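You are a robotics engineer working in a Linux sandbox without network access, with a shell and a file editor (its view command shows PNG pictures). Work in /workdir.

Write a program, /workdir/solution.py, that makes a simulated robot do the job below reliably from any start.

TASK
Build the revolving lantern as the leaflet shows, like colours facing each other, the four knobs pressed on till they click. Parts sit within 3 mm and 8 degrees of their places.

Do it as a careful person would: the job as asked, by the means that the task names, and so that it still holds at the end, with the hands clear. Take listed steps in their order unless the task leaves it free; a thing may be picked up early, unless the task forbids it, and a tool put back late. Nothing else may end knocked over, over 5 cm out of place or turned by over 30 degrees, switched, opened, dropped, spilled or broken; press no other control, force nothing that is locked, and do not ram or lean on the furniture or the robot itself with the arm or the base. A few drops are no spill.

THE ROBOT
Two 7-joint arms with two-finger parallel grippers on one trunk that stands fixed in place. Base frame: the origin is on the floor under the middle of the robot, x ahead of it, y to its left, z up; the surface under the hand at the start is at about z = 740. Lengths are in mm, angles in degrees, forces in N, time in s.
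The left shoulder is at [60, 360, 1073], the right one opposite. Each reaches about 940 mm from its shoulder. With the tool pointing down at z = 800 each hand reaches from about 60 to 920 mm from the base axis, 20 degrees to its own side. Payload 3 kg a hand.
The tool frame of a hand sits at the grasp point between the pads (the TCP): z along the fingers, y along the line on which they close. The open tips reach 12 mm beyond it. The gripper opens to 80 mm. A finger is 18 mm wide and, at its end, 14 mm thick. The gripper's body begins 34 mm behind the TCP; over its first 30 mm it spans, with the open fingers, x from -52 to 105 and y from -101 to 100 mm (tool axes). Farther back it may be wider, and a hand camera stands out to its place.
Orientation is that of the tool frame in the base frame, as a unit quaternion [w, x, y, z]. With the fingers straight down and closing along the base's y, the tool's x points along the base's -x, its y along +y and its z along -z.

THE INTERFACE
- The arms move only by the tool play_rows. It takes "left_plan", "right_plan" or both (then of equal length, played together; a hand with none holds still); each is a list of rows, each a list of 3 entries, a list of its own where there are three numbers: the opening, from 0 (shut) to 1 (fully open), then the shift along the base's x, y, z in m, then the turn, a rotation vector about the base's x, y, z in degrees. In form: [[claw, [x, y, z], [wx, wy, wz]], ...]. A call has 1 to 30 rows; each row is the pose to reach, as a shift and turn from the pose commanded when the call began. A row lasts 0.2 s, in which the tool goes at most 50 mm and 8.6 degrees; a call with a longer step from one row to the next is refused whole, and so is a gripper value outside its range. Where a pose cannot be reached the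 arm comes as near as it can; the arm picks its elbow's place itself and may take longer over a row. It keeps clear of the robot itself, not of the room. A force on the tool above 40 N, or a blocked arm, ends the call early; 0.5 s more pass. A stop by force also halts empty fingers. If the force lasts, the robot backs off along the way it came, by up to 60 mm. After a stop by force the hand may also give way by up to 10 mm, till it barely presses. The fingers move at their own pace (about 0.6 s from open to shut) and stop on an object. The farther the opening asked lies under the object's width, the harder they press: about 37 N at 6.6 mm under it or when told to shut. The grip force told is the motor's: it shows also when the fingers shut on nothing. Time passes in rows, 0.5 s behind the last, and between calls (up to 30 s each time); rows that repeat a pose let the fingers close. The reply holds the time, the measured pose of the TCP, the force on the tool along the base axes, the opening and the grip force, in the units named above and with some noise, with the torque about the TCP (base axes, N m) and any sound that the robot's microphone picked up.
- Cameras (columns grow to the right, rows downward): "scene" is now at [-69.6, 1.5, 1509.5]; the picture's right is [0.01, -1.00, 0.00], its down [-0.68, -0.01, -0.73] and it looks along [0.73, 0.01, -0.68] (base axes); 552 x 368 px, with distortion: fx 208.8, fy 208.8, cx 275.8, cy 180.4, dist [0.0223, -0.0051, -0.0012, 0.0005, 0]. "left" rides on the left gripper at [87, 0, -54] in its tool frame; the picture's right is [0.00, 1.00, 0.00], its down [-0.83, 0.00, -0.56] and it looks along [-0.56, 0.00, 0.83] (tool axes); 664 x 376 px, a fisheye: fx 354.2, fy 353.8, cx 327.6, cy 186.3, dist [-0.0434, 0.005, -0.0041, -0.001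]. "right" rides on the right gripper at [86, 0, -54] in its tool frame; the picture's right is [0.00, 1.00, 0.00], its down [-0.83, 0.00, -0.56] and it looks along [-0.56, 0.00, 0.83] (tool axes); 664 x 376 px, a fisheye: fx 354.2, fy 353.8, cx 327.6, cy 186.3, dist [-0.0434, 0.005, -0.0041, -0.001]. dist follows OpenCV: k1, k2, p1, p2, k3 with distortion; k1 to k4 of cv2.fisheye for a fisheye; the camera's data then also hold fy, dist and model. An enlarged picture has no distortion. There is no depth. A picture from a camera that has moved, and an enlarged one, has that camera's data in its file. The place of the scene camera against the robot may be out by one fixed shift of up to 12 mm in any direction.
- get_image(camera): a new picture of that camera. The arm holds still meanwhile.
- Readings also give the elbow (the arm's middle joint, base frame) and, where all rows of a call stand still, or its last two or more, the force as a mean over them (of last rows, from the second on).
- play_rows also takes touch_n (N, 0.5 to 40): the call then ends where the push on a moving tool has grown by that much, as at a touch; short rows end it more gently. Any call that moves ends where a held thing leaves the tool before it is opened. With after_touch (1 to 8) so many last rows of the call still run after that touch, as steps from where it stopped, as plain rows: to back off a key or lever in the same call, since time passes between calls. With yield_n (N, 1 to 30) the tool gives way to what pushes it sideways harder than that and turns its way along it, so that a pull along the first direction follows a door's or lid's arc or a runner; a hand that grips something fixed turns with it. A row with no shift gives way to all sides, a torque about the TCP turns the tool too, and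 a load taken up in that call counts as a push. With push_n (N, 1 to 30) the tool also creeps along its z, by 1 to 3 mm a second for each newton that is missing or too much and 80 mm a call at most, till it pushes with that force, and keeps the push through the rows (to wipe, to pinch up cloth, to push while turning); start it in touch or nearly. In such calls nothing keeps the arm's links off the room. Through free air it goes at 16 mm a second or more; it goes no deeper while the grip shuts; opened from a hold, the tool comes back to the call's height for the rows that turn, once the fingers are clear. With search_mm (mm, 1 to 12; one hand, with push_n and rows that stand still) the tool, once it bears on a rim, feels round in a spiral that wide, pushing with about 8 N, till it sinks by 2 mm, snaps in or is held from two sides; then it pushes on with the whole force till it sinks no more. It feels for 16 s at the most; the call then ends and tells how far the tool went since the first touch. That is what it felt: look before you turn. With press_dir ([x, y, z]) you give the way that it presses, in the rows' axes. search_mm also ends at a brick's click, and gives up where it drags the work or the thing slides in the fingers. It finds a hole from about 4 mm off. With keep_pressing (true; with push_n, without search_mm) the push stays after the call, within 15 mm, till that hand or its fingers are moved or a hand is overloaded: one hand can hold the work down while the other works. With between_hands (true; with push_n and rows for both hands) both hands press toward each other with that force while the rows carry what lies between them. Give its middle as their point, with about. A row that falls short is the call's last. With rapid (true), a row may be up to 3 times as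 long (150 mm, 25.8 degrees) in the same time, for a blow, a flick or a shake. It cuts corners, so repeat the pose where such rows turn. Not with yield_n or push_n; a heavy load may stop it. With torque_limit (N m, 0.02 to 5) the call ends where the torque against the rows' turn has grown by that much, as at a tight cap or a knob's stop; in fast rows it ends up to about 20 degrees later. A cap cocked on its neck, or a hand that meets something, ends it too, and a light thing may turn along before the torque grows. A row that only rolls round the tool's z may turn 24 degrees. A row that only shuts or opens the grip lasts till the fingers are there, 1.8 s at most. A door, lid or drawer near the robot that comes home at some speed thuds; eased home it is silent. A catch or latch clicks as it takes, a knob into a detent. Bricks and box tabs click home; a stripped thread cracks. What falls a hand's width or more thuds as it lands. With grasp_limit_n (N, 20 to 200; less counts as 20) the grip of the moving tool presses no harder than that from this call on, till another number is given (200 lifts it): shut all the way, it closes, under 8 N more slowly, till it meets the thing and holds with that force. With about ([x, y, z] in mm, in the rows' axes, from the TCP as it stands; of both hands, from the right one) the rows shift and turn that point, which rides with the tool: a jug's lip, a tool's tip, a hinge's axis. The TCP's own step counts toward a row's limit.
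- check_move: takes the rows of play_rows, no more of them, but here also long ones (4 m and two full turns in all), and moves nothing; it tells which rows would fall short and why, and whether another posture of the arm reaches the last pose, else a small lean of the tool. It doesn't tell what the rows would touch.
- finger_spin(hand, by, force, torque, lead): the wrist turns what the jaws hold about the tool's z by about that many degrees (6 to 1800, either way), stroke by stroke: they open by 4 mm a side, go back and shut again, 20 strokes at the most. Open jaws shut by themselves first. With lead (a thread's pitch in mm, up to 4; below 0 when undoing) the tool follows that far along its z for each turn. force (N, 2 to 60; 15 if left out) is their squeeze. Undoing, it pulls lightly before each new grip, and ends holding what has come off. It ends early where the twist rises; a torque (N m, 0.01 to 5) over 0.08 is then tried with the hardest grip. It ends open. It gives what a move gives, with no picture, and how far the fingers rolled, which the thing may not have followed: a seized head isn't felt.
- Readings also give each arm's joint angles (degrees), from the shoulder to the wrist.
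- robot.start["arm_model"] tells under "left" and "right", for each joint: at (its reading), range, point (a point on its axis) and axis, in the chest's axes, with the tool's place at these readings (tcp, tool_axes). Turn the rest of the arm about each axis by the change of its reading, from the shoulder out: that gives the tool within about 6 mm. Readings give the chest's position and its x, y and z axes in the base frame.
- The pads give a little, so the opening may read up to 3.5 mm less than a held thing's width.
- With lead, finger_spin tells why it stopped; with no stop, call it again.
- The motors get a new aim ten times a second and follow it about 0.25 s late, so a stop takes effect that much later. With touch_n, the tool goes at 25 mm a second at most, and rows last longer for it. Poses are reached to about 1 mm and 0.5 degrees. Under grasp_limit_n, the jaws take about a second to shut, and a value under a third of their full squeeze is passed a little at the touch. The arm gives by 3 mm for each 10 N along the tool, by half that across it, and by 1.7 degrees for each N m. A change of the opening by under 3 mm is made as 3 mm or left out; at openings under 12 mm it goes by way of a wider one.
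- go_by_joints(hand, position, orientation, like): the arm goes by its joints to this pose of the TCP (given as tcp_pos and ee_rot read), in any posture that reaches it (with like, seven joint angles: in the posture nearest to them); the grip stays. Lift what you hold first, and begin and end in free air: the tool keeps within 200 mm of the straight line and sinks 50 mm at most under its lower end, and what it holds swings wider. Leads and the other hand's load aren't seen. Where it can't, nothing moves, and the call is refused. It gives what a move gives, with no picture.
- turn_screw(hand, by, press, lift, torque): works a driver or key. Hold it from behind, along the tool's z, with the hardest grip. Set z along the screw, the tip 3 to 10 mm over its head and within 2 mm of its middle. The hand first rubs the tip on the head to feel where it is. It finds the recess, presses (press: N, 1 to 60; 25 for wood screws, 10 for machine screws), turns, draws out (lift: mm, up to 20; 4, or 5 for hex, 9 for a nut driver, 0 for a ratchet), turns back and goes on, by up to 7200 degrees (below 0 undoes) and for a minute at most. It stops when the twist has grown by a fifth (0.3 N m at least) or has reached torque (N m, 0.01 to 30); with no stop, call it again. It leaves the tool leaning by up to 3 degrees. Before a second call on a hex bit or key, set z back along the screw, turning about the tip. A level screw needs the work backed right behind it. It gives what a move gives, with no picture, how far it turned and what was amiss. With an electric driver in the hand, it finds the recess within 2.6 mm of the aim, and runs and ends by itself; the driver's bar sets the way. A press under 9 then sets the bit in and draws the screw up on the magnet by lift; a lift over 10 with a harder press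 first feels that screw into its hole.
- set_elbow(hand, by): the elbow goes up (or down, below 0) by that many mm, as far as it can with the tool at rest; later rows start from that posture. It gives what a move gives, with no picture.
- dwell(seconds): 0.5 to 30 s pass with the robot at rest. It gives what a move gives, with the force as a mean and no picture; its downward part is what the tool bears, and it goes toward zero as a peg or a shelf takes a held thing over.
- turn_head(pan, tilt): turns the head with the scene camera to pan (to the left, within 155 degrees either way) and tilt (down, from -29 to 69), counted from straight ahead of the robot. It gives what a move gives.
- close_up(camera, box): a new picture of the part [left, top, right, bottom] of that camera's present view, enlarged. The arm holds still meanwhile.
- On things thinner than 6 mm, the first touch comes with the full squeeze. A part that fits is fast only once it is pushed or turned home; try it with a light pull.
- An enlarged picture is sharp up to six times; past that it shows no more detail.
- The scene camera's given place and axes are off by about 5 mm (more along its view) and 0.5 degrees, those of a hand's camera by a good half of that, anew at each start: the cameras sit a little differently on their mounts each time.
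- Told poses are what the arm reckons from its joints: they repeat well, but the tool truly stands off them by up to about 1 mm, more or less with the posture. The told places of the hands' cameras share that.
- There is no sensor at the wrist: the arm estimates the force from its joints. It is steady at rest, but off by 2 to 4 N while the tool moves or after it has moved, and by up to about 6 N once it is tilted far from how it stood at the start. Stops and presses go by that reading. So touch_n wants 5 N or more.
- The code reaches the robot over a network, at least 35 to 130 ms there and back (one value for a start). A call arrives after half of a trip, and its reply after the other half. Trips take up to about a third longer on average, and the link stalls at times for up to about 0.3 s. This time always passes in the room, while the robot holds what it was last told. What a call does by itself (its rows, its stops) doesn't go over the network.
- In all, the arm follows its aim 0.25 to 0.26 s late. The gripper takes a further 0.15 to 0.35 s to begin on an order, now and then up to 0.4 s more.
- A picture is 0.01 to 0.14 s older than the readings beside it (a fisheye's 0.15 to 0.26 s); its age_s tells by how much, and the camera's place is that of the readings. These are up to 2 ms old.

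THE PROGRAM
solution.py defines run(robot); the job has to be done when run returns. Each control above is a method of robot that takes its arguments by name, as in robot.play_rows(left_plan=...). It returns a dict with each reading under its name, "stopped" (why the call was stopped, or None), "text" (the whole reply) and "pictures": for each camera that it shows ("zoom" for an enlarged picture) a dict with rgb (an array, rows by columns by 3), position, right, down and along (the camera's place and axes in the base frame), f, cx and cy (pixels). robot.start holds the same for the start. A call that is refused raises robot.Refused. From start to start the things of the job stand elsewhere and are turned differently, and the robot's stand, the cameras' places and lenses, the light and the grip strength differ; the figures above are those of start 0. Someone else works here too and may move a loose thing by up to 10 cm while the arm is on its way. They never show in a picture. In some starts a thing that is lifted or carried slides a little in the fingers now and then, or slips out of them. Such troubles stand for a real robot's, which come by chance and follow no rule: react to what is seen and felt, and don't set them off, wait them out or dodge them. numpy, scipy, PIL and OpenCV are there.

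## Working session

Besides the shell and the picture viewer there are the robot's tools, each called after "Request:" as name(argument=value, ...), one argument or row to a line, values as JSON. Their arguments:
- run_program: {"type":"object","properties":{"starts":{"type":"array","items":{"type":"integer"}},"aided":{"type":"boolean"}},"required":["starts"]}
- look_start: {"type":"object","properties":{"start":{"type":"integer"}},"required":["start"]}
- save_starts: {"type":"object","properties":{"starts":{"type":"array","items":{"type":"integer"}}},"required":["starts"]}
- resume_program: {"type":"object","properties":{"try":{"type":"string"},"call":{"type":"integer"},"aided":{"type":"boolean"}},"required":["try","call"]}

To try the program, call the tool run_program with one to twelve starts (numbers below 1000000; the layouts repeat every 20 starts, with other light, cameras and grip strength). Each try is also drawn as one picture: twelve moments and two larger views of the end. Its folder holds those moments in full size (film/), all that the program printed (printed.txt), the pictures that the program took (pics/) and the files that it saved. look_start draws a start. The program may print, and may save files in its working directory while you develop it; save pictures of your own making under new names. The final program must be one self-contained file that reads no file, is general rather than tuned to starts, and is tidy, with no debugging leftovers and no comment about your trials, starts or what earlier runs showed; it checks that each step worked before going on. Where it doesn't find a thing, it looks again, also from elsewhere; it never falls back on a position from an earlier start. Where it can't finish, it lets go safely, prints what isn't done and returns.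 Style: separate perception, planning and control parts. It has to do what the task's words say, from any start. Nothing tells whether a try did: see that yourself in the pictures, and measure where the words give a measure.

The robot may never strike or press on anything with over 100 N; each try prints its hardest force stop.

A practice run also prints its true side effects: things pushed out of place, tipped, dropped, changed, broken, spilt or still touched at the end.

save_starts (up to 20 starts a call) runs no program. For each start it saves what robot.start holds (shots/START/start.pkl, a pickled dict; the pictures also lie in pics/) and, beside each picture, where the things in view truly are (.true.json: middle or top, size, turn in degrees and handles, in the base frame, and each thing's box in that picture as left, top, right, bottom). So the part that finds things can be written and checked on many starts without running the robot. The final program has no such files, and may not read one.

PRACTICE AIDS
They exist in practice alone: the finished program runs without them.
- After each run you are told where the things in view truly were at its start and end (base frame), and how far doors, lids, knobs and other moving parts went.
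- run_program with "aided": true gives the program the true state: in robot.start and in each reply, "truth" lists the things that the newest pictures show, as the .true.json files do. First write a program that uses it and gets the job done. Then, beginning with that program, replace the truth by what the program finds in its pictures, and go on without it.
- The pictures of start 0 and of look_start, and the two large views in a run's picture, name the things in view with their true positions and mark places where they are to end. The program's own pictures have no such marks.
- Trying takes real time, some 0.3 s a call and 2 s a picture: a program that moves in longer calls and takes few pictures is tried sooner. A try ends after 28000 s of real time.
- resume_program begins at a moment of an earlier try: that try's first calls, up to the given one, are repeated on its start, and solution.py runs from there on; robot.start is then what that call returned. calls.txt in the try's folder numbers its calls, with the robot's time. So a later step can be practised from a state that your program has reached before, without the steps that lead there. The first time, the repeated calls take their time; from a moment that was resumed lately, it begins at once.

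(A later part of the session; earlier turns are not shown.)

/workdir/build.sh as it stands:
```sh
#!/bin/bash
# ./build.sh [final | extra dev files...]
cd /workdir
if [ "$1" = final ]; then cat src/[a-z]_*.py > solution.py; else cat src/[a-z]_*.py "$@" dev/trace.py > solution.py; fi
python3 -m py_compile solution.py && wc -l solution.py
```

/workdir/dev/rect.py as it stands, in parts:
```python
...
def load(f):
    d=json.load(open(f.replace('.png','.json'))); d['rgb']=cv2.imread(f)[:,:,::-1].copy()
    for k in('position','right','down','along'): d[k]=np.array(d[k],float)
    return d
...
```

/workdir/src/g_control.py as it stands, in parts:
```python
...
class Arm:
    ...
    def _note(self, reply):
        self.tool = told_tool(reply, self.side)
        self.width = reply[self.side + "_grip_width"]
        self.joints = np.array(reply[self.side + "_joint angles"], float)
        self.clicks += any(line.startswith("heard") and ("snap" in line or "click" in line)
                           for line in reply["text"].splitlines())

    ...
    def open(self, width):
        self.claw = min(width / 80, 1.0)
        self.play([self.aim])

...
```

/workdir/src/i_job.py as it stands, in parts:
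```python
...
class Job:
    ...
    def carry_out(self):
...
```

View /workdir/runs/039_start99/film.png

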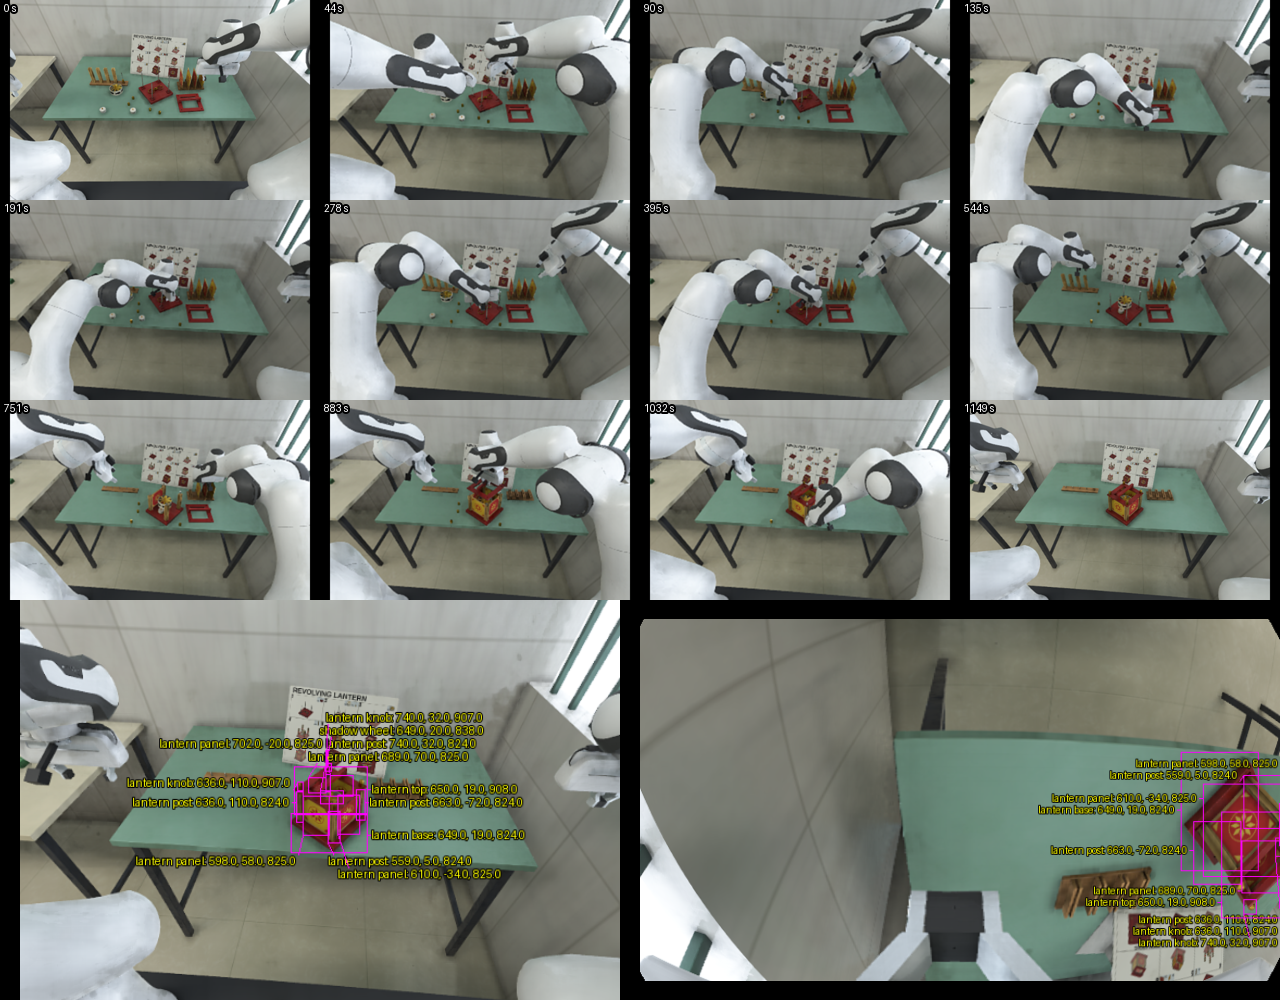

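```bash
cd /workdir && grep -n "slide_base" -A28 runs/038_start25/log.txt | cut -c1-230 | head -50; for r in runs/03[138]_start*; do grep -h "slide_base" -A25 $r/log.txt | grep -E "slide_base|F[0-9]+ lantern|STOP|stopped|SETBACK" | head -6 | cut -c1-150 | sed "s|^|${r#runs/} |"; done | head -90
```

```text
95:  slide_base [689.7 15.7 740.0|14.1 t0.0]
96-   #67 L n9 c0.34 (0.0 0.0 139.5) > (539.5 39.6 927.7) w27.2 F(0 1 -1) || q(20 16 14 121 -6 44 52) t148
97-   #68 L n17 c0.40 (253.7 28.1 1.3) > (794.3 68.3 929.0) w32.2 F(-3 1 0) || q(6 55 25 60 -15 64 -50) t152
98-   F25 lantern [69, 70] sup 0.79 d (-0.2 -0.6 0.0 0.0 0.0 0.1) [793.5 67.0 740.0|14.2 t0.0] || sd (0.11 0.09 0.00 0.00 0.00 0.09)
99-   F26 lantern [69] sup 0.72 d (0.9 -0.2 0.7 0.0 -0.1 0.0) [794.3 66.8 740.7|14.2 t0.1] || sd (0.52 0.43 0.36 0.09 0.10 0.10)
100-   F27 lantern [70] sup 0.94 d (-0.1 -0.2 -0.4 -0.1 0 0.0) [793.4 66.9 739.6|14.2 t0.1] || sd (0.14 0.11 0.32 0.08 0.09 0.08)
101-   #71 L n3 c0.40 (-0.4 -0.8 0.0) > (793.2 67.0 929.4) w32.2 F(-2 1 -0) || q(6 55 25 60 -15 64 -49) t154
102-   #72 L n8 c0.40 (0.0 0.0 -152.2) touch=7.0 > (793.6 67.1 777.0) w32.2 F(-2 1 1) || q(8 69 22 58 -17 52 -50) t161
103-   #73 L n2 c0.00 (0.0 0.0 0.0) grasp=200.0 > (793.8 67.1 777.1) w21.8 F(-1 1 0) || q(8 69 22 58 -17 52 -50) t162
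104-   #74 L n22 c0.00 (-103.8 -51.4 0) > (697.9 21.4 776.4) w21.8 F(-0 1 -1) STOP || q(8 55 23 86 -20 38 -40) t167
105-   WHY stopped in row 21 (left hand): the force on the tool passed its limit at 40 N (the readings are from after the stop); the commande
106-   #75 L n1 c0.40 (0.0 0.0 0.0) > (699.6 21.2 775.4) w31.8 F(-2 1 -0) || q(8 55 23 86 -20 38 -40) t168
107-   #76 L n11 c0.40 (0.0 0.0 153.9) > (698.7 20.9 929.4) w31.8 F(-2 -0 -0) || q(4 40 28 88 -15 51 -41) t171
108-   F28 lantern [77, 78] sup 0.79 d (-0.5 3.0 0.0 0.0 0.0 -3.2) [697.4 24.4 740.0|10.9 t0.0] || sd (0.11 0.09 0.00 0.00 0.00 0.09)
109-   F29 lantern [77] sup 0.75 d (0.9 -0.2 0.7 0.0 0 0) [698.3 24.2 740.7|10.9 t0.0] || sd (0.42 0.44 0.37 0.09 0.09 0.09)
110-   F30 lantern [78] sup 0.98 d (-0.2 -0.2 -0.7 0 0 0) [697.2 24.2 739.3|10.9 t0.1] || sd (0.14 0.10 0.29 0.07 0.09 0.08)
111-== CK 78 built 0 t0
112-add_part
113- pick left tea light[612.8 270.7 740.0|0.0 t0.0] pitch 4 g(-0 0 22) o46 ease 1.00/0.31
114-  #79 R n13 c1.00 (111.5 322.6 2.6) > (541.2 -197.1 1082.2) w80.0 F(-0 0 -1) || q(32 -17 -16 144 30 31 -61) t176
115-  #80 L n14 c0.57 (-89.2 249.6 -0.7) > (609.3 270.7 929.4) w45.8 F(-1 -0 -0) || q(-2 11 12 128 -5 37 13) t179
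116-  F31 tea light [81] sup 0.97 d (-2.5 -2.6 0.4 0.0 0 0) [610.3 268.1 740.4|-0.0 t0.0] || sd (0.07 0.02 0.17 0.00 0.00 0.00)
117-  F32 tea light [81] sup 0.97 d (-2.5 -2.6 0.4 0.0 0 0) [610.3 268.1 740.4|-0.0 t0.0] || sd (0.07 0.02 0.17 0.00 0.00 0.00)
118-  #82 L n3 c0.57 (0.5 -2.6 0.0) > (610.6 268.8 929.3) w45.8 F(-0 0 -1) || q(-2 12 12 128 -5 37 13) t181
119-  #83 L n6 c0.57 (0.0 0.0 -115.0) touch=7.0 > (610.3 268.1 814.0) w45.8 F(-1 1 2) || q(0 26 8 128 -11 23 18) t186
120-  F33 tea light [84] sup 1.00 d (-0.3 -0.1 1.0 0.0 0 0) [610.0 268.0 741.0|-0.0 t0.0] || sd (0.07 0.02 0.09 0.00 0.00 0.00)
121-  F34 tea light [84] sup 1.00 d (-0.3 -0.1 1.0 0.0 0 0) [610.0 268.0 741.0|-0.0 t0.0] || sd (0.07 0.02 0.09 0.00 0.00 0.00)
122-  #85 L n3 c0.57 (-0.3 -0.2 0.0) > (610.3 268.1 814.1) w45.8 F(-1 1 2) || q(0 26 8 128 -11 23 18) t188
123-  #86 L n3 c0.57 (0.0 0.0 -52.0) touch=7.0 > (609.9 268.2 761.8) w45.8 F(-1 1 2) || q(2 34 6 126 -13 17 19) t191
031_start11  slide_base [712.3 8.0 740.0|-35.7 t0.0]
031_start11   F21 lantern [62, 63] sup 0.74 d (0.4 -0.5 0 0 0.0 -0.1) [738.7 20.5 740.0|-35.8 t0.0] || sd (0.11 0.10 0.00 0.00 0.00 0.09)
031_start11   F22 lantern [62] sup 0.87 d (-0.8 0.1 -1.0 0 0 0.0) [737.9 20.6 739.0|-35.8 t0.0] || sd (0.14 0.61 0.37 0.09 0.09 0.09)
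031_start11   F23 lantern [63] sup 0.98 d (0.2 -0.1 -0.6 -0.1 0.0 0.0) [738.9 20.4 739.4|-35.8 t0.1] || sd (0.14 0.10 0.29 0.07 0.09 0.08)
031_start11   F24 lantern [70, 71] sup 0.71 d (2.3 3.1 0 0 0.0 -1.8) [715.6 12.9 740.0|-37.6 t0.0] || sd (0.11 0.11 0.00 0.00 0.00 0.09)
031_start11   F25 lantern [70] sup 0.85 d (-0.9 0.1 -1.0 0 0 0.0) [714.7 13.0 739.0|-37.6 t0.1] || sd (0.15 0.60 0.37 0.09 0.09 0.09)
031_start12  slide_base [719.2 64.8 740.0|-12.3 t0.0]
031_start12   F33 lantern [104, 105] sup 0.82 d (-1.2 -0.3 0.0 0 0 -0.3) [796.0 64.5 740.0|-12.6 t0.0] || sd (0.16 0.21 0.00 0.00 0.00 0.13)
031_start12   F34 lantern [104] sup 0.75 d (-0.3 0.3 0.3 0.1 0 0.0) [795.7 64.9 740.3|-12.6 t0.1] || sd (0.31 0.61 0.37 0.09 0.10 0.09)
031_start12   F35 lantern [105] sup 0.92 d (0.3 -0.3 -0.3 0 0 0.0) [796.3 64.2 739.7|-12.6 t0.0] || sd (0.27 0.26 0.46 0.11 0.11 0.10)
031_start12   F36 lantern [112, 113] sup 0.06 d (0.2 0.4 0.0 0.0 0.0 0.1) [721.6 67.0 740.0|-12.5 t0.0] || sd (0.30 0.38 0.00 0.00 0.00 0.24)
031_start12   F37 lantern [112] sup 0.05 d (0 0.1 0.1 0.0 0.0 0.0) [721.6 67.0 740.1|-12.5 t0.0] || sd (0.34 0.69 0.49 0.11 0.11 0.11)
031_start15  slide_base [716.3 9.0 740.0|3.0 t0.0]
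031_start15   F21 lantern [59, 60] sup 0.89 d (0.4 -0.9 0.0 0 0.0 0.3) [716.7 47.1 740.0|3.3 t0.0] || sd (0.10 0.09 0.00 0.00 0.00 0.08)
031_start15   F22 lantern [59] sup 0.81 d (0.3 -0.1 0.2 0.0 0 0) [717.0 47.0 740.2|3.3 t0.0] || sd (0.37 0.51 0.36 0.09 0.09 0.09)
031_start15   F23 lantern [60] sup 0.98 d (-0.2 0 -0.3 -0.1 0 0.0) [716.5 47.1 739.7|3.3 t0.1] || sd (0.14 0.10 0.27 0.07 0.09 0.07)
031_start15   F24 lantern [67, 68] sup 0.88 d (1.3 2.4 0.0 0 0.0 -2.8) [717.6 11.5 740.0|0.4 t0.0] || sd (0.11 0.09 0.00 0.00 0.00 0.08)
031_start15   F25 lantern [67] sup 0.82 d (0.5 -0.2 0.2 0.0 0 0) [718.1 11.3 740.2|0.4 t0.0] || sd (0.35 0.50 0.37 0.09 0.09 0.09)
031_start17  slide_base [728.5 -1.2 740.0|-6.3 t0.0]
031_start17   F27 lantern [91, 92] sup 0.80 d (-0.4 0.4 0 0.0 0 0.1) [754.1 12.1 740.0|-6.2 t0.0] || sd (0.11 0.09 0.00 0.00 0.00 0.09)
031_start17   F28 lantern [91] sup 0.89 d (-1.4 0.8 0.3 0.1 0 0.0) [752.7 12.9 740.3|-6.2 t0.1] || sd (0.33 0.54 0.37 0.09 0.09 0.09)
031_start17   F29 lantern [92] sup 0.98 d (0.1 0 -0.3 0.1 0 0) [754.2 12.1 739.7|-6.2 t0.1] || sd (0.13 0.10 0.26 0.07 0.09 0.07)
031_start17   F30 lantern [99, 100] sup 0.81 d (1.0 2.9 0.0 0.0 0.0 -1.5) [730.0 3.2 740.0|-7.7 t0.0] || sd (0.11 0.09 0.00 0.00 0.00 0.09)
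031_start17   F31 lantern [99] sup 0.85 d (-1.4 0.7 0.2 0.1 0 0) [728.6 3.9 740.2|-7.7 t0.1] || sd (0.30 0.54 0.37 0.09 0.09 0.09)
031_start18  slide_base [670.6 34.4 740.0|19.3 t0.0]
031_start18   F29 lantern [86, 87] sup 0.85 d (0.2 1.0 0 0 0 0.0) [787.8 61.5 740.0|19.3 t0.0] || sd (0.11 0.09 0.00 0.00 0.00 0.08)
031_start18   F30 lantern [86] sup 0.75 d (-0.7 0.0 -0.6 0.0 0.0 0.0) [787.1 61.5 739.4|19.3 t0.0] || sd (0.55 0.38 0.36 0.09 0.10 0.10)
031_start18   F31 lantern [87] sup 0.98 d (0.1 0 -0.5 0 0 0) [787.9 61.4 739.5|19.3 t0.0] || sd (0.15 0.10 0.30 0.07 0.10 0.08)
031_start18   F32 lantern [94, 95] sup 0.85 d (-0.3 -1.2 0 0 0 1.3) [670.2 33.0 740.0|20.6 t0.0] || sd (0.11 0.08 0.00 0.00 0.00 0.08)
031_start18   F33 lantern [94] sup 0.72 d (-0.5 0 -0.2 0.0 0.0 0.0) [669.7 33.0 739.8|20.6 t0.0] || sd (0.46 0.38 0.36 0.08 0.09 0.09)
031_start19  slide_base [647.8 20.7 740.0|32.3 t0.0]
031_start19   F31 lantern [106, 107] sup 0.87 d (0.4 -0.7 0.0 0.0 0 -0.1) [752.2 20.1 740.0|32.2 t0.0] || sd (0.12 0.08 0.00 0.00 0.00 0.08)
031_start19   F32 lantern [106] sup 0.80 d (0.0 0.0 0.1 0 -0.1 0.0) [752.2 20.1 740.1|32.3 t0.1] || sd (0.59 0.29 0.38 0.09 0.10 0.10)
031_start19   F33 lantern [107] sup 0.97 d (0.0 0 -0.2 0 0 0) [752.2 20.0 739.8|32.2 t0.0] || sd (0.15 0.10 0.33 0.07 0.10 0.08)
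031_start19   F34 lantern [114, 115] sup 0.74 d (4.5 -5.6 0.0 0 0 4.4) [652.4 15.3 740.0|36.6 t0.0] || sd (0.14 0.13 0.00 0.00 0.00 0.14)
031_start19   F35 lantern [114] sup 0.74 d (0.4 -0.2 0 0 -0.1 0.1) [652.8 15.1 740.0|36.7 t0.1] || sd (0.57 0.31 0.40 0.10 0.10 0.10)
031_start2  slide_base [740.1 -8.5 740.0|-22.4 t0.0]
031_start2   F17 lantern [39, 40] sup 0.62 d (0.6 1.7 0 0 0 -0.1) [740.7 19.3 740.0|-22.6 t0.0] || sd (0.11 0.09 0.00 0.00 0.00 0.08)
031_start2   F18 lantern [39] sup 0.75 d (-1.0 -0.6 -1.6 0 0.0 0.0) [739.8 18.7 738.4|-22.5 t0.0] || sd (0.20 0.60 0.38 0.09 0.09 0.09)
031_start2   F19 lantern [40] sup 0.97 d (0.1 -0.1 -0.1 0 0.0 0.0) [740.9 19.2 739.9|-22.6 t0.0] || sd (0.16 0.10 0.32 0.07 0.10 0.08)
031_start2   F20 lantern [47, 48] sup 0.58 d (1.1 3.0 0 0 0 3.0) [741.7 -2.9 740.0|-19.6 t0.0] || sd (0.11 0.10 0.00 0.00 0.00 0.09)
031_start2   F21 lantern [47] sup 0.86 d (-1.2 -0.5 -1.6 0 0.0 0.0) [740.5 -3.4 738.4|-19.6 t0.0] || sd (0.22 0.58 0.38 0.09 0.09 0.09)
031_start3  slide_base [711.7 -10.2 740.0|8.5 t0.0]
031_start3   F21 lantern [55, 56] sup 0.84 d (0.2 0.4 0.0 0.0 0 0.1) [763.9 55.1 740.0|8.7 t0.0] || sd (0.15 0.15 0.00 0.00 0.00 0.12)
031_start3   F22 lantern [55] sup 0.78 d (0.0 0.1 0.3 0.1 0 0.0) [763.9 55.2 740.3|8.7 t0.1] || sd (0.45 0.47 0.36 0.09 0.09 0.10)
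031_start3   F23 lantern [56] sup 0.90 d (-0.1 -0.1 -0.5 0 0.0 0) [763.8 55.0 739.5|8.6 t0.0] || sd (0.25 0.20 0.44 0.10 0.10 0.10)
031_start3   F24 lantern [63, 64] sup 0.83 d (-1.1 -0.9 0.0 0.0 0 0.1) [711.2 -10.9 740.0|8.8 t0.0] || sd (0.14 0.14 0.00 0.00 0.00 0.11)
031_start3   F25 lantern [63] sup 0.79 d (0.0 0 0.3 0.0 0 0.0) [711.3 -11.0 740.3|8.8 t0.0] || sd (0.41 0.44 0.38 0.09 0.09 0.09)
031_start4  slide_base [708.4 57.0 740.0|-3.0 t0.0]
031_start4   F29 lantern [78, 79] sup 0.85 d (-0.1 -0.5 0.0 0.0 0.0 -0.3) [786.3 82.6 740.0|-3.3 t0.0] || sd (0.11 0.10 0.00 0.00 0.00 0.09)
031_start4   F30 lantern [78] sup 0.84 d (0.5 0 0.7 0.0 0 0.0) [786.8 82.6 740.7|-3.2 t0.0] || sd (0.36 0.55 0.35 0.09 0.09 0.09)
031_start4   F31 lantern [79] sup 0.94 d (-0.3 0.0 0.1 0.1 0.0 0.0) [786.0 82.6 740.1|-3.2 t0.1] || sd (0.15 0.10 0.27 0.07 0.10 0.07)
031_start4   F32 lantern [86, 87] sup 0.09 d (0.6 -0.2 0.0 0.0 0 0.0) [709.1 57.4 740.0|-3.2 t0.0] || sd (0.30 0.25 0.00 0.00 0.00 0.23)
031_start4   F33 lantern [86] sup 0.09 d (0.0 0.1 0.2 0 0 0.0) [709.1 57.5 740.2|-3.2 t0.0] || sd (0.43 0.66 0.47 0.11 0.11 0.11)
031_start5  slide_base [689.6 15.4 740.0|14.3 t0.0]
031_start5   F25 lantern [69, 70] sup 0.85 d (-0.8 0.6 0.0 0.0 0 0.1) [792.8 68.0 740.0|14.4 t0.0] || sd (0.11 0.09 0.00 0.00 0.00 0.08)
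031_start5   F26 lantern [69] sup 0.65 d (0 0.2 0.4 0.0 0 0) [792.8 68.2 740.4|14.4 t0.0] || sd (0.51 0.43 0.35 0.09 0.10 0.10)
031_start5   F27 lantern [70] sup 0.96 d (0.0 -0.2 -0.5 0 0 0) [792.8 67.9 739.5|14.4 t0.0] || sd (0.16 0.10 0.31 0.07 0.10 0.08)
031_start5   F28 lantern [77, 78] sup 0.85 d (-1.1 0.8 0.0 0.0 0 -1.5) [689.2 16.8 740.0|12.9 t0.0] || sd (0.11 0.09 0.00 0.00 0.00 0.08)
031_start5   F29 lantern [77] sup 0.71 d (-0.2 0.3 0.5 0.0 0 0) [689.0 17.2 740.5|12.9 t0.0] || sd (0.43 0.43 0.37 0.09 0.09 0.09)
031_start8  slide_base [663.5 68.2 740.0|6.5 t0.0]
031_start8   F29 lantern [89, 90] sup 0.68 d (-1.1 -0.3 0.0 0.0 0 0) [753.4 80.9 740.0|6.5 t0.0] || sd (0.17 0.18 0.00 0.00 0.00 0.13)
031_start8   F30 lantern [89] sup 0.76 d (-0.2 0.1 0.1 0.0 0 0.0) [753.3 81.0 740.1|6.5 t0.0] || sd (0.41 0.49 0.36 0.09 0.09 0.09)
031_start8   F31 lantern [90] sup 0.93 d (1.3 -1.3 -0.4 0 0 0.0) [754.7 79.6 739.6|6.5 t0.0] || sd (0.24 0.22 0.44 0.10 0.10 0.10)
031_start8   F32 lantern [97, 98] sup 0.05 d (0.6 0.2 0.0 0 0 0.8) [663.5 68.4 740.0|7.3 t0.0] || sd (0.34 0.39 0.00 0.00 0.00 0.17)
031_start8   F33 lantern [97] sup 0.06 d (0.1 0.2 0.4 0 0 0.0) [663.7 68.6 740.4|7.3 t0.0] || sd (0.45 0.60 0.47 0.11 0.11 0.10)
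031_start9  slide_base [676.9 38.6 740.0|17.7 t0.0]
031_start9   F21 lantern [54, 55] sup 0.85 d (-0.2 0.6 0 0 0 0.1) [780.6 26.2 740.0|17.8 t0.0] || sd (0.11 0.10 0.00 0.00 0.00 0.10)
031_start9   F22 lantern [54] sup 0.73 d (0.9 -0.5 0.5 0.0 -0.1 0.0) [781.6 25.7 740.5|17.8 t0.1] || sd (0.55 0.39 0.37 0.09 0.10 0.10)
031_start9   F23 lantern [55] sup 0.95 d (0 -0.2 -0.8 -0.1 0 0) [780.6 26.0 739.2|17.7 t0.1] || sd (0.14 0.11 0.30 0.07 0.09 0.08)
031_start9   F24 lantern [62, 63] sup 0.11 d (-0.2 -2.2 0 0 0.0 0.6) [677.2 36.9 740.0|18.4 t0.0] || sd (0.27 0.21 0.00 0.00 0.00 0.22)
031_start9   F25 lantern [62] sup 0.12 d (-0.1 -0.3 -0.3 0 0 0.0) [677.1 36.6 739.7|18.4 t0.0] || sd (0.55 0.47 0.46 0.11 0.11 0.11)
033_start21   slide_base [694.0 42.5 740.0|5.1 t0.0]
033_start21    F25 lantern [74, 75] sup 0.74 d (0.5 0.5 0.0 0 0 0.1) [720.5 43.0 740.0|5.2 t0.0] || sd (0.11 0.09 0.00 0.00 0.00 0.09)
033_start21    F26 lantern [74] sup 0.84 d (-0.5 1.0 1.1 0.1 0 0.0) [720.0 44.0 741.1|5.2 t0.1] || sd (0.38 0.48 0.36 0.08 0.09 0.09)
033_start21    F27 lantern [75] sup 0.98 d (0.0 -0.1 -0.3 0 0.0 0) [720.5 42.9 739.7|5.2 t0.0] || sd (0.15 0.10 0.31 0.08 0.10 0.08)
033_start21    F28 lantern [82, 83] sup 0.73 d (-0.8 0.3 0.0 0 0 0.7) [693.8 42.9 740.0|5.9 t0.0] || sd (0.10 0.10 0.00 0.00 0.00 0.09)
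033_start21    F29 lantern [82] sup 0.82 d (-0.6 1.0 1.0 0.1 0.0 0.0) [693.2 43.9 741.0|5.9 t0.1] || sd (0.37 0.48 0.36 0.08 0.09 0.08)
033_start23   slide_base [687.8 39.4 740.0|8.6 t0.0]
033_start23    F29 lantern [86, 87] sup 0.82 d (-0.3 0.9 0.0 0.0 0 -0.1) [765.6 53.3 740.0|8.5 t0.0] || sd (0.11 0.09 0.00 0.00 0.00 0.08)
033_start23    F30 lantern [86] sup 0.70 d (-0.5 0.3 0.2 0.0 0 0.0) [765.1 53.6 740.2|8.5 t0.0] || sd (0.46 0.48 0.36 0.09 0.10 0.10)
033_start23    F31 lantern [87] sup 0.98 d (0.1 -0.1 -0.3 0 0 0) [765.6 53.2 739.7|8.5 t0.0] || sd (0.15 0.10 0.30 0.07 0.10 0.07)
033_start23    F32 lantern [94, 95] sup 0.81 d (0.3 0.7 0.0 0.0 0 0.2) [688.3 40.3 740.0|8.7 t0.0] || sd (0.10 0.09 0.00 0.00 0.00 0.08)
033_start23    F33 lantern [94] sup 0.68 d (-0.5 0.3 0.4 0.0 0 0.1) [687.9 40.6 740.4|8.8 t0.0] || sd (0.40 0.47 0.37 0.09 0.09 0.09)
033_start24   slide_base [708.6 55.8 740.0|-3.2 t0.0]
033_start24    F33 lantern [94, 95] sup 0.90 d (0 0.2 0 0.0 0.0 0.0) [786.6 82.0 740.0|-3.2 t0.0] || sd (0.10 0.09 0.00 0.00 0.00 0.08)
033_start24    F34 lantern [94] sup 0.78 d (0 0 -0.1 0.0 0 0) [786.6 82.0 739.9|-3.2 t0.0] || sd (0.37 0.55 0.36 0.09 0.09 0.09)
033_start24    F35 lantern [95] sup 0.98 d (0.0 -0.1 -0.5 0 0 0.0) [786.6 81.9 739.5|-3.1 t0.0] || sd (0.14 0.11 0.32 0.08 0.09 0.08)
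033_start24    F36 lantern [102, 103] sup 0.30 d (2.8 3.3 0 0.0 0.0 -1.7) [712.2 60.3 740.0|-5.0 t0.0] || sd (0.16 0.14 0.00 0.00 0.00 0.15)
033_start24    F37 lantern [102] sup 0.20 d (0.3 -0.1 0.1 0.0 0 0) [712.4 60.2 740.1|-5.0 t0.0] || sd (0.38 0.62 0.42 0.11 0.11 0.11)
```

```bash
cd /workdir && grep -n "met something" -B22 runs/033_start39/log.txt | cut -c1-200 | grep -v "^[0-9]*- *F[0-9]* lantern \[[0-9]*\]" | head -60; echo; grep -h -A14 "^ *slide_base" runs/03[38]_start*/log.txt | grep -E "^ +#[0-9]+ [LR] n[0-9]+ c0.00 \(-?[0-9]" | grep -v grasp | cut -c1-170
```

```text
138-   F35 lantern [96, 97] sup 0.89 d (2.6 -4.8 0.0 0 0 7.8) [662.7 14.4 740.0|40.2 t0.0] || sd (0.10 0.08 0.00 0.00 0.00 0.08)
141-== CK 97 built 0 t0
142-draw_base_near
143-== CK 97 built 0 t0
144-add_part
145- pick left tea light[569.3 157.5 740.0|0.0 t0.0] pitch 4 g(-0 0 22) o46 ease 1.00/0.33
146-  #98 R n15 c1.00 (149.4 276.9 2.5) > (579.6 -242.9 1082.9) w79.6 F(1 1 0) || q(38 -10 -32 132 33 48 -86) t216
147-  #99 R set_elbow hand=right by=300 > (579.6 -243.0 1082.8) w79.6 F(1 1 0) || q(38 -10 -32 132 33 48 -86) t217
148-  #100 R go_by_joints hand=right > (579.8 -243.1 1082.4) w79.6 F(1 2 1) || q(6 -8 -0 131 39 50 -90) t219
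149-  #101 L n14 c0.57 (-93.0 138.0 0.5) > (566.2 156.7 928.9) w45.5 F(2 -2 -1) || q(10 10 12 130 -7 37 42) t222
150-  F38 tea light [102] sup 0.97 d (-1.1 0.4 0.6 0.0 0 0.0) [568.2 157.9 740.6|15.0 t0.0] || sd (0.07 0.02 0.17 0.00 0.00 0.00)
151-  F39 tea light [102] sup 0.97 d (-1.1 0.4 0.6 0.0 0 0.0) [568.2 157.9 740.6|15.0 t0.0] || sd (0.07 0.02 0.17 0.00 0.00 0.00)
152-  #103 L n3 c0.57 (1.7 1.2 0.0) > (568.5 157.9 928.8) w45.5 F(1 -2 0) || q(10 10 12 130 -7 37 42) t224
153-  #104 L n6 c0.57 (0.0 0.0 -114.8) touch=7.0 > (568.3 157.7 813.6) w45.5 F(1 1 1) || q(13 25 8 129 -14 23 48) t229
154-  F40 tea light [105] sup 0.96 d (0.3 -0.1 1.5 0.0 0 0) [568.5 157.8 741.5|15.0 t0.0] || sd (0.08 0.02 0.09 0.00 0.00 0.00)
155-  F41 tea light [105] sup 0.96 d (0.3 -0.1 1.5 0.0 0 0) [568.5 157.8 741.5|15.0 t0.0] || sd (0.08 0.02 0.09 0.00 0.00 0.00)
156-  #106 L n3 c0.57 (0.2 -0.1 0.0) > (568.4 157.8 813.9) w45.5 F(1 1 1) || q(13 25 8 130 -14 23 48) t231
157-  #107 L n3 c0.57 (0.0 0.0 -51.9) touch=7.0 > (568.4 157.7 774.9) w45.5 F(0 0 2) STOP || q(15 31 6 128 -16 19 50) t234
158-  #108 L n4 c0.57 (0.0 0.0 20.0) > (568.4 157.8 794.5) w45.5 F(3 -2 1) || q(14 28 6 129 -15 21 49) t235
159:  SETBACK the left hand met something on its way down

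   #79 L n7 c0.00 (-26.5 -0.5 0) > (694.6 42.6 775.4) w22.0 F(1 2 -1) || q(14 53 16 85 -18 45 -48) t162
   #91 L n16 c0.00 (-77.7 -13.9 0) > (688.0 39.6 776.5) w21.8 F(0 -2 -1) || q(19 51 9 87 -10 43 -49) t224
   #99 L n16 c0.00 (-78.0 -26.2 0) > (709.4 57.0 776.3) w21.6 F(6 2 -1) || q(9 53 18 86 -11 40 -65) t215
   #61 L n15 c0.00 (-38.7 -65.0 0) > (701.8 12.2 776.1) w22.0 F(2 2 -0) || q(16 57 16 78 -18 48 -43) t130
   #96 L n14 c0.00 (-65.0 -24.4 0.0) > (688.2 58.5 776.0) w21.9 F(3 1 0) || q(10 51 19 89 -22 44 -46) t221
   #60 L n7 c0.00 (-24.9 -15.2 0.0) > (721.1 6.5 776.3) w21.8 F(2 2 0) || q(15 61 19 70 -21 52 -58) t122
   #109 L n15 c0.00 (-77.7 0.6 0) > (716.8 64.5 777.1) w21.8 F(0 -0 -0) || q(24 52 -1 83 12 43 -88) t239
   #75 L n13 c0.00 (-52.0 -38.9 0) > (744.7 25.7 777.7) w21.8 F(1 1 -1) || q(16 62 14 67 -5 51 -80) t166
   #73 L n9 c0.00 (-0.5 -39.9 0) > (716.4 9.4 775.9) w21.7 F(1 4 0) || q(15 60 19 72 -21 51 -49) t161
   #66 L n26 c0.00 (-103.5 -91.9 0) > (639.5 -6.3 904.6) w5.9 F(3 3 0) || q(47 30 -14 109 -10 26 44) t141
   #93 L n18 c0.00 (-91.8 -0.3 0) > (660.1 19.2 776.5) w21.6 F(6 -0 -0) || q(13 50 19 91 -22 43 -16) t205
   #76 L n7 c0.00 (-26.4 -0.4 0) > (717.1 8.4 775.8) w21.7 F(2 3 -1) || q(36 59 -12 72 13 50 -68) t159
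   #46 R n7 c0.00 (12.6 -25.2 0.0) > (754.2 -6.4 776.7) w21.8 F(-4 3 0) || q(22 62 6 66 0 45 -43) t90
   #74 L n22 c0.00 (-103.8 -51.4 0) > (697.9 21.4 776.4) w21.8 F(-0 1 -1) STOP || q(8 55 23 86 -20 38 -40) t167
   #108 L n14 c0.00 (-64.8 -26.8 0) > (703.4 -10.4 776.1) w21.6 F(1 3 -0) || q(36 55 -8 80 19 41 -57) t222
   #108 L n15 c0.00 (-77.7 -0.5 0.0) > (716.1 64.0 777.4) w21.6 F(1 1 -3) || q(18 52 6 84 5 42 -84) t238
   #60 L n15 c0.00 (-64.8 -39.4 0.0) > (647.9 -15.6 904.6) w5.9 F(1 3 0) || q(53 33 -21 106 -2 26 38) t121
```

```bash
cd /workdir && sed -n 157,200p runs/033_start39/log.txt | cut -c1-220 | grep -v "^ *F[0-9]* lantern \[[0-9]*\]"; grep -h "touch=7.0" runs/03[38]_start*/log.txt | grep -oE "q\([-0-9 ]+\)" | awk '{print $6}' | sort -n | uniq -c | head -12
```

```text
  #107 L n3 c0.57 (0.0 0.0 -51.9) touch=7.0 > (568.4 157.7 774.9) w45.5 F(0 0 2) STOP || q(15 31 6 128 -16 19 50) t234
  #108 L n4 c0.57 (0.0 0.0 20.0) > (568.4 157.8 794.5) w45.5 F(3 -2 1) || q(14 28 6 129 -15 21 49) t235
  SETBACK the left hand met something on its way down
== CK 108 built 0 t235
look_round
 #109 L n9 c0.57 (0.0 0.0 133.9) > (567.9 157.6 928.8) w45.5 F(2 -0 -1) || q(11 10 11 130 -7 37 43) t237
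 #110 L n14 c0.57 (-138.3 382.3 151.3) > (429.8 540.6 1079.3) w45.5 F(2 0 0) || q(-9 -25 -16 142 -7 62 -20) t241
 #111 R n13 c1.00 (-149.5 -276.9 -2.6) > (429.9 -520.5 1079.6) w79.6 F(2 0 -0) || q(-26 -26 2 144 1 62 -24) t244
== CK 113 built 0 t0
draw_base_near
== CK 113 built 0 t0
add_part
 pick left tea light[569.4 157.4 740.0|15.0 t0.0] pitch 4 g(-0 0 22) o46 ease 0.98/0.33
  #114 R n16 c1.00 (168.6 317.3 2.6) > (598.4 -202.4 1082.6) w79.6 F(2 1 1) || q(8 -2 1 124 38 54 -94) t252
  #115 L n16 c0.57 (137.1 -381.4 -151.2) > (567.3 158.3 928.7) w45.5 F(-0 -1 -0) || q(15 10 7 130 -1 36 -7) t256
  F42 tea light [116] sup 0.94 d (-0.9 0.1 0.8 0 0 0.0) [568.5 157.4 740.8|-30.0 t0.0] || sd (0.07 0.02 0.17 0.00 0.00 0.00)
  F43 tea light [116] sup 0.94 d (-0.9 0.1 0.8 0 0 0.0) [568.5 157.4 740.8|-30.0 t0.0] || sd (0.07 0.02 0.17 0.00 0.00 0.00)
  #117 L n3 c0.57 (1.4 -1.2 0.0) > (568.3 157.4 928.7) w45.5 F(0 -1 -0) || q(15 10 7 130 -1 36 -7) t258
  #118 L n6 c0.57 (0.0 0.0 -114.7) touch=7.0 > (568.9 157.3 814.2) w45.5 F(1 -0 3) || q(16 25 5 130 -5 21 -5) t263
  F44 tea light [119] sup 0.99 d (0 -0.1 1.5 0 0 0.0) [568.5 157.4 741.5|-30.0 t0.0] || sd (0.07 0.02 0.09 0.00 0.00 0.00)
  F45 tea light [119] sup 0.99 d (0 -0.1 1.5 0 0 0.0) [568.5 157.4 741.5|-30.0 t0.0] || sd (0.07 0.02 0.09 0.00 0.00 0.00)
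  #120 L n3 c0.57 (-0.1 0 0.0) > (568.8 157.5 814.3) w45.5 F(1 -2 1) || q(15 25 6 130 -4 21 -6) t264
  #121 L n3 c0.57 (0.0 0.0 -52.1) touch=7.0 > (568.3 157.5 761.8) w45.5 F(2 -0 1) || q(16 32 4 128 -5 15 -5) t267
  #122 L n2 c0.00 (0.0 0.0 0.0) grasp=25 > (568.5 157.7 761.8) w34.2 F(2 -0 2) || q(16 32 4 128 -5 15 -5) t269
  #123 L n4 c0.00 (0 0.0 30.0) > (568.1 157.7 792.0) w34.2 F(0 -2 0) || q(16 28 5 130 -5 19 -6) t270
 go_on_with left
  insert left [0.0 -36.0 22.0|-90.0 t0.0]
   #124 L n13 c0.00 (101.9 -117.3 166.1) > (670.8 39.9 957.8) w34.2 F(0 -1 1) || q(18 30 11 96 -6 52 -10) t274
   F46 lantern [125, 126] sup 0.89 d (0.2 0.6 0 0.0 0 -0.1) [643.5 64.7 740.0|48.5 t0.0] || sd (0.09 0.07 0.00 0.00 0.00 0.06)
   F49 tea light [125, 126] sup 0.97 d (-1.0 -0.6 1.5 0.6 0.2 0) [669.8 39.4 937.3|-41.1 t0.7] || sd (0.06 0.05 0.05 0.24 0.20 0.00)
   #127 L n3 c0.00 (0.9 1.4 0.0) > (671.5 41.8 957.6) w34.2 F(2 -1 1) || q(18 29 11 96 -5 51 -11) t276
   #128 L n8 c0.00 (0.0 0.0 -159.4) touch=7.0 > (671.7 41.7 798.2) w34.2 F(2 -0 1) || q(20 45 9 96 -8 36 -10) t283
   F50 lantern [129, 130] sup 0.92 d (-0.2 -0.2 0 0.0 0 0) [643.3 64.5 740.0|48.5 t0.0] || sd (0.08 0.04 0.00 0.00 0.00 0.04)
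   F53 tea light [129, 130] sup 0.97 d (-0.4 -0.1 0.4 -0.2 0.1 0.0) [670.2 40.9 778.1|-41.5 t0.4] || sd (0.08 0.08 0.08 0.43 0.37 0.00)
   feel_in left [0.0 -36.0 22.0|-90.0 t0.0]
    #131 L n4 c0.00 (0.1 -0.2 0.0) > (671.5 41.8 798.3) w34.2 F(1 -0 0) || q(20 44 8 97 -8 35 -10) t285
    #132 L n7 c0.00 (0.0 0.0 -14.2) touch=7.0 > (671.8 41.6 784.7) w34.2 F(2 1 1) || q(20 46 8 96 -8 34 -10) t287
    #133 L n6 c0.00 (0.0 0.0 -8.6) touch=7.0 > (672.2 41.3 783.8) w34.2 F(3 0 3) STOP || q(20 46 8 96 -8 34 -10) t288
  #134 L n1 c0.57 (0.0 0.0 0.0) > (671.7 41.4 783.7) w46.3 F(2 0 1) || q(20 46 8 96 -8 34 -9) t290
  #135 L n5 c0.57 (0.0 0.0 39.5) > (671.2 41.1 822.8) w46.3 F(3 1 -1) || q(19 42 9 97 -8 37 -10) t291
      1 4
      2 8
      2 10
      3 12
      9 13
      4 14
      7 15
      6 16
     10 17
     13 18
     19 19
     17 20
```

```bash
cd /workdir && grep -n "robot.start" src/*.py; sed -n 1,75p src/e_cameras.py; sed -n 80,140p dev/trace.py | cut -c1-200
```

```text
src/e_cameras.py:17:        self.lens = robot.start["pictures"][name]
src/e_cameras.py:65:        self.mount = inverse(told_tool(robot.start, side)) @ camera_pose(self.lens)
src/g_control.py:28:        self.model = ArmModel(robot.start, side)
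src/g_control.py:33:        self._note(robot.start)


# =============================================================================
# Perception: the cameras, their errors, and the measurements the job asks for
# =============================================================================

def told_tool(reading, side):
    w, x, y, z = reading[side + "_ee_rot"]
    return pose(reading[side + "_tcp_pos"], axes=Rotation.from_quat([x, y, z, w]).as_matrix())


class Camera:
    """One of the robot's cameras; `error` leads from its told pose to its true one."""

    def __init__(self, robot, name):
        self.robot, self.name = robot, name
        self.lens = robot.start["pictures"][name]
        self.size = np.array(np.shape(self.lens["rgb"])[1::-1])
        self.error, self.gains = np.eye(4), None

    def _close_ups(self, boxes):
        pictures = [self.robot.close_up(camera=self.name, box=np.ravel(box).tolist())["pictures"]["zoom"]
                    for box in boxes]
        if self.gains is None:
            self.gains = table_gains(pictures)
        views = [View(picture, self.gains) for picture in pictures]
        for view in views:
            view.camera = view.told @ self.error
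        return views


class HeadCamera(Camera):
    PAN, TILT = 4, 42
    WORK_AREA = np.array([(x, y, z) for x, z in ((480, TABLE_Z), (1000, 900)) for y in (-430, 540)])

    def __init__(self, robot):
        super().__init__(robot, "scene")
        robot.turn_head(pan=self.PAN, tilt=self.TILT)
        view = View(robot.get_image(camera="scene")["pictures"]["scene"], (1, 1, 1))
        corners = view.project(self.WORK_AREA).clip(2, self.size - 2)
        (left, top), (right, bottom) = corners.min(0), corners.max(0)
        middle = (left + right) / 2
        self.boxes = [(left, top, middle + 2, bottom), (middle - 2, top, right, bottom)]

    def views(self):
        return self._close_ups(self.boxes)

    def calibrate(self, base_at):
        """Corrects the camera's pose by where the bare base seems to stand; tells whether that worked."""
        views, (x, y), yaw = self.views(), base_at[:2, 3], yaw_of(base_at)
        seen = Chart(views).find(BASE.mesh, (x - 50, y - 50, yaw - 5), (x + 50, y + 50, yaw + 5))
        if seen is None:
            return False
        camera = shifted(views[0].camera, base_at[:3, 3] - seen[:3, 3])
        for view in views:
            view.camera = camera
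        fit = fit_pose(views, BASE.mesh, base_at, (4, 4, 8, 0.2, 0.2, 0.4), frame=camera)
        self.error = inverse(views[0].told) @ base_at @ inverse(fit.at) @ camera
        return True


class HandCamera(Camera):
    def __init__(self, robot, side):
        super().__init__(robot, side)
        self.mount = inverse(told_tool(robot.start, side)) @ camera_pose(self.lens)

    def view(self, tool, points, border=12.0):
        """An enlarged picture of these points, with `border` mm around them, from the hand as it stands."""
        local = moved(inverse(tool @ self.mount @ self.error), points)
        angles = np.arctan2(np.linalg.norm(local[:, :2], axis=1), local[:, 2]).clip(0, 1.2)
        radii = angles * np.polyval(np.r_[self.lens["dist"][::-1], 1], angles ** 2)
        pixels = (self.lens["cx"], self.lens["cy"]) + self.lens["f"] * radii[:, None] * unit(local[:, :2])
        pad = border * self.lens["f"] / np.linalg.norm(local, axis=1).mean()
        low, high = (pixels.min(0) - pad).clip(0, self.size), (pixels.max(0) + pad).clip(0, self.size)
        half = np.minimum(max((high - low).max(), 60), self.size) / 2
    _S['fit'] += 1
    log('F%d' % _S['fit'], 'HUNT', self.kind.name, [v.n for v in self.views], 'merit %.2f' % merit, _p(at), 'z', _v(at[:3, 2], 2), 'mid', moved(at, self.kind.mesh.centre))
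    def enc(m): return next((k for k, v in globals().items() if isinstance(v, Kind) and v.mesh is m), None) or ('HAND' if m is HAND else list(m.pieces))
    _pickle.dump(dict(views=[dict(n=v.n, camera=v.camera, gains=v.gains, blinds=[(enc(m), a) for m, a in v.blinds]) for v in self.views], mesh=enc(self.kind.mesh), guess=guess, spread=None, frame=None
    _S['fits'].flush()
    return at, merit
Hunt.near = _near2
_cu = Camera._close_ups
def _close_ups(self, boxes):
    V = _cu(self, boxes)
    for k, v in enumerate(V): v.n, v.gains = _S['calls'] - len(V) + 1 + k, self.gains
    return V
Camera._close_ups = _close_ups
class _Robot:
    def __init__(s, r): s._r = r; s.start = r.start; s.Refused = r.Refused
    def __getattr__(s, name):
        f = getattr(s._r, name)
        def g(**k):
            _S['calls'] += 1
            r = f(**k)
            if name == 'close_up' and 'heard' in r['text']: log('HEARD', r['text'][-60:])
            if 'truth' in r: _S['truth'] = r['truth']
            _S['t'] = r.get('time_s', 0)
            for side in ('left', 'right'):
                if side + '_plan' in k or k.get('hand') == side:
                    rows = k.get(side + '_plan')
                    o = {a: b for a, b in k.items() if not a.endswith('_plan')}
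                    log('#%d' % (_S['calls'] + _S.get('offset', 0)), side[0].upper(), *(('n%d' % len(rows), 'c%.2f' % rows[-1][0], np.array(rows[-1][1]) * 1000) if rows else (name,)), *['%s=%s' % (a[:
                    if _S.get('verbose'): log('TEXT', repr([l for l in r['text'].split('\n') if not any(w in l for w in ('joint', 'elbow', 'chest', 'ee_rot', 'head', 'tcp', 'grip', 'left_', 'torque', 
                    if r['stopped'] and 'changed by' not in r['stopped']: log('WHY', r['stopped'][:130])
            return r
        return g
_run = run
def run(robot):
    t = _time.process_time(); w = _time.time()
    try: _run(_Robot(robot))
    except Exception as e: log(_tb.format_exc()); print('EXC', repr(e)[:150])
    log('cpu %.0f wall %.0f' % (_time.process_time() - t, _time.time() - w)); print('calls', _S['calls'], 'cpu %.0f wall %.0f' % (_time.process_time() - t, _time.time() - w))
```

Request:
save_starts(
  starts=[118],
)

```text
shots/118: start.pkl, pics/000_scene.true.json, pics/000_right.true.json, pics/000_left.true.json
```

```bash
cd /workdir && python3 - <<'E'
import pickle,zlib,base64,numpy as np
st=pickle.load(open('shots/118/start.pkl','rb'))
st.pop('truth',None)
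for p in st['pictures'].values(): p['rgb']=np.zeros(np.shape(p['rgb']),np.uint8)
def plain(x):
    if isinstance(x,dict): return {k:plain(v) for k,v in x.items()}
    return x
blob=base64.b64encode(zlib.compress(pickle.dumps(plain(st)),9)).decode()
open('/tmp/_resume.py','w').write(f'''
def run(robot):
    import base64, zlib
    now = robot.start
    robot.start = _pickle.loads(zlib.decompress(base64.b64decode("{blob}")))
    job = Job(robot)
    for arm in job.arms.values():
        arm._note(now); arm.aim = arm.tool
    job.carry_out()
''')
print(len(blob))
E
./build.sh /tmp/_resume.py
```

```text
6252
2877 solution.py
```

Request:
resume_program(
  try="039_start118",
  call=48,
)

```text
start 118: the program ran to its end; ended at 2183 s after 996 calls; force stops 1, the hardest at 40 N; side effects: moon knob4 on the floor; picture: runs/042_start118/film.png
truly, at the start (base frame, mm): lantern base middle [789.0, 60.0, 824.0], turned -71.0 degrees; lantern post middle [855.0, 467.0, 814.0], turned -96.0 degrees; lantern panel middle [904.0, -162.0, 808.0], turned -27.0 degrees; lantern post middle [849.0, 414.0, 814.0], turned -96.0 degrees; lantern panel middle [881.0, -208.0, 808.0], turned -27.0 degrees; lantern post middle [843.0, 360.0, 814.0], turned -96.0 degrees; lantern panel middle [861.0, -248.0, 808.0], turned -27.0 degrees; lantern post middle [838.0, 306.0, 814.0], turned -96.0 degrees; lantern panel middle [838.0, -294.0, 808.0], turned -27.0 degrees; tea light middle [610.0, 266.0, 757.0], turned -104.0 degrees; tea light middle [592.0, 330.0, 757.0], turned -112.0 degrees; lantern spindle middle [832.0, 252.0, 798.0], turned -96.0 degrees; shadow wheel middle [715.0, 294.0, 771.0], turned -58.0 degrees; lantern top middle [689.0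, -202.0, 762.0], turned -90.0 degrees; lantern knob middle [575.0, 197.0, 751.0], turned -104.0 degrees; lantern knob middle [594.0, 98.0, 751.0], turned -90.0 degrees
truly, at the end (base frame, mm): lantern base middle [682.0, 23.0, 824.0], turned -71.0 degrees; lantern post middle [642.0, -59.0, 824.0], turned -72.0 degrees; lantern panel middle [743.0, 45.0, 825.0], turned 109.0 degrees; lantern post middle [600.0, 63.0, 824.0], turned -70.0 degrees; lantern panel middle [661.0, 84.0, 825.0], turned 19.0 degrees; lantern post middle [764.0, -17.0, 824.0], turned -71.0 degrees; lantern panel middle [621.0, 2.0, 825.0], turned 109.0 degrees; lantern post middle [722.0, 105.0, 824.0], turned 109.0 degrees; lantern panel middle [704.0, -38.0, 825.0], turned 19.0 degrees; tea light middle [693.0, -11.0, 779.0], turned -160.0 degrees; tea light middle [670.0, 57.0, 779.0], turned 136.0 degrees; lantern spindle middle [682.0, 23.0, 808.0], turned -116.0 degrees; shadow wheel middle [682.0, 23.0, 838.0], turned -108.0 degrees; lantern top middle [683.0, 22.0, 908.0], turned -71.0 degrees; lantern knob middle [599.0, 63.0, 907.0], turned -99.0 degrees; lantern knob middle [722.0, 105.0, 907.0], turned -69.0 degrees
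Setback: the knob is not to be found
Setback: the knob is not to be found
Setback: the tea light slipped out of the left hand
Setback: the shadow wheel slipped out of the left hand
Setback: the post slipped out of the left hand
Setback: the post slipped out of the left hand
Setback: the knob is not to be found
Setback: the knob is not to be found
Not done: put in a knob
calls 996 cpu 484 wall 2531
```

```bash
cd /workdir && ./build.sh final
```

```text
2751 solution.py
```

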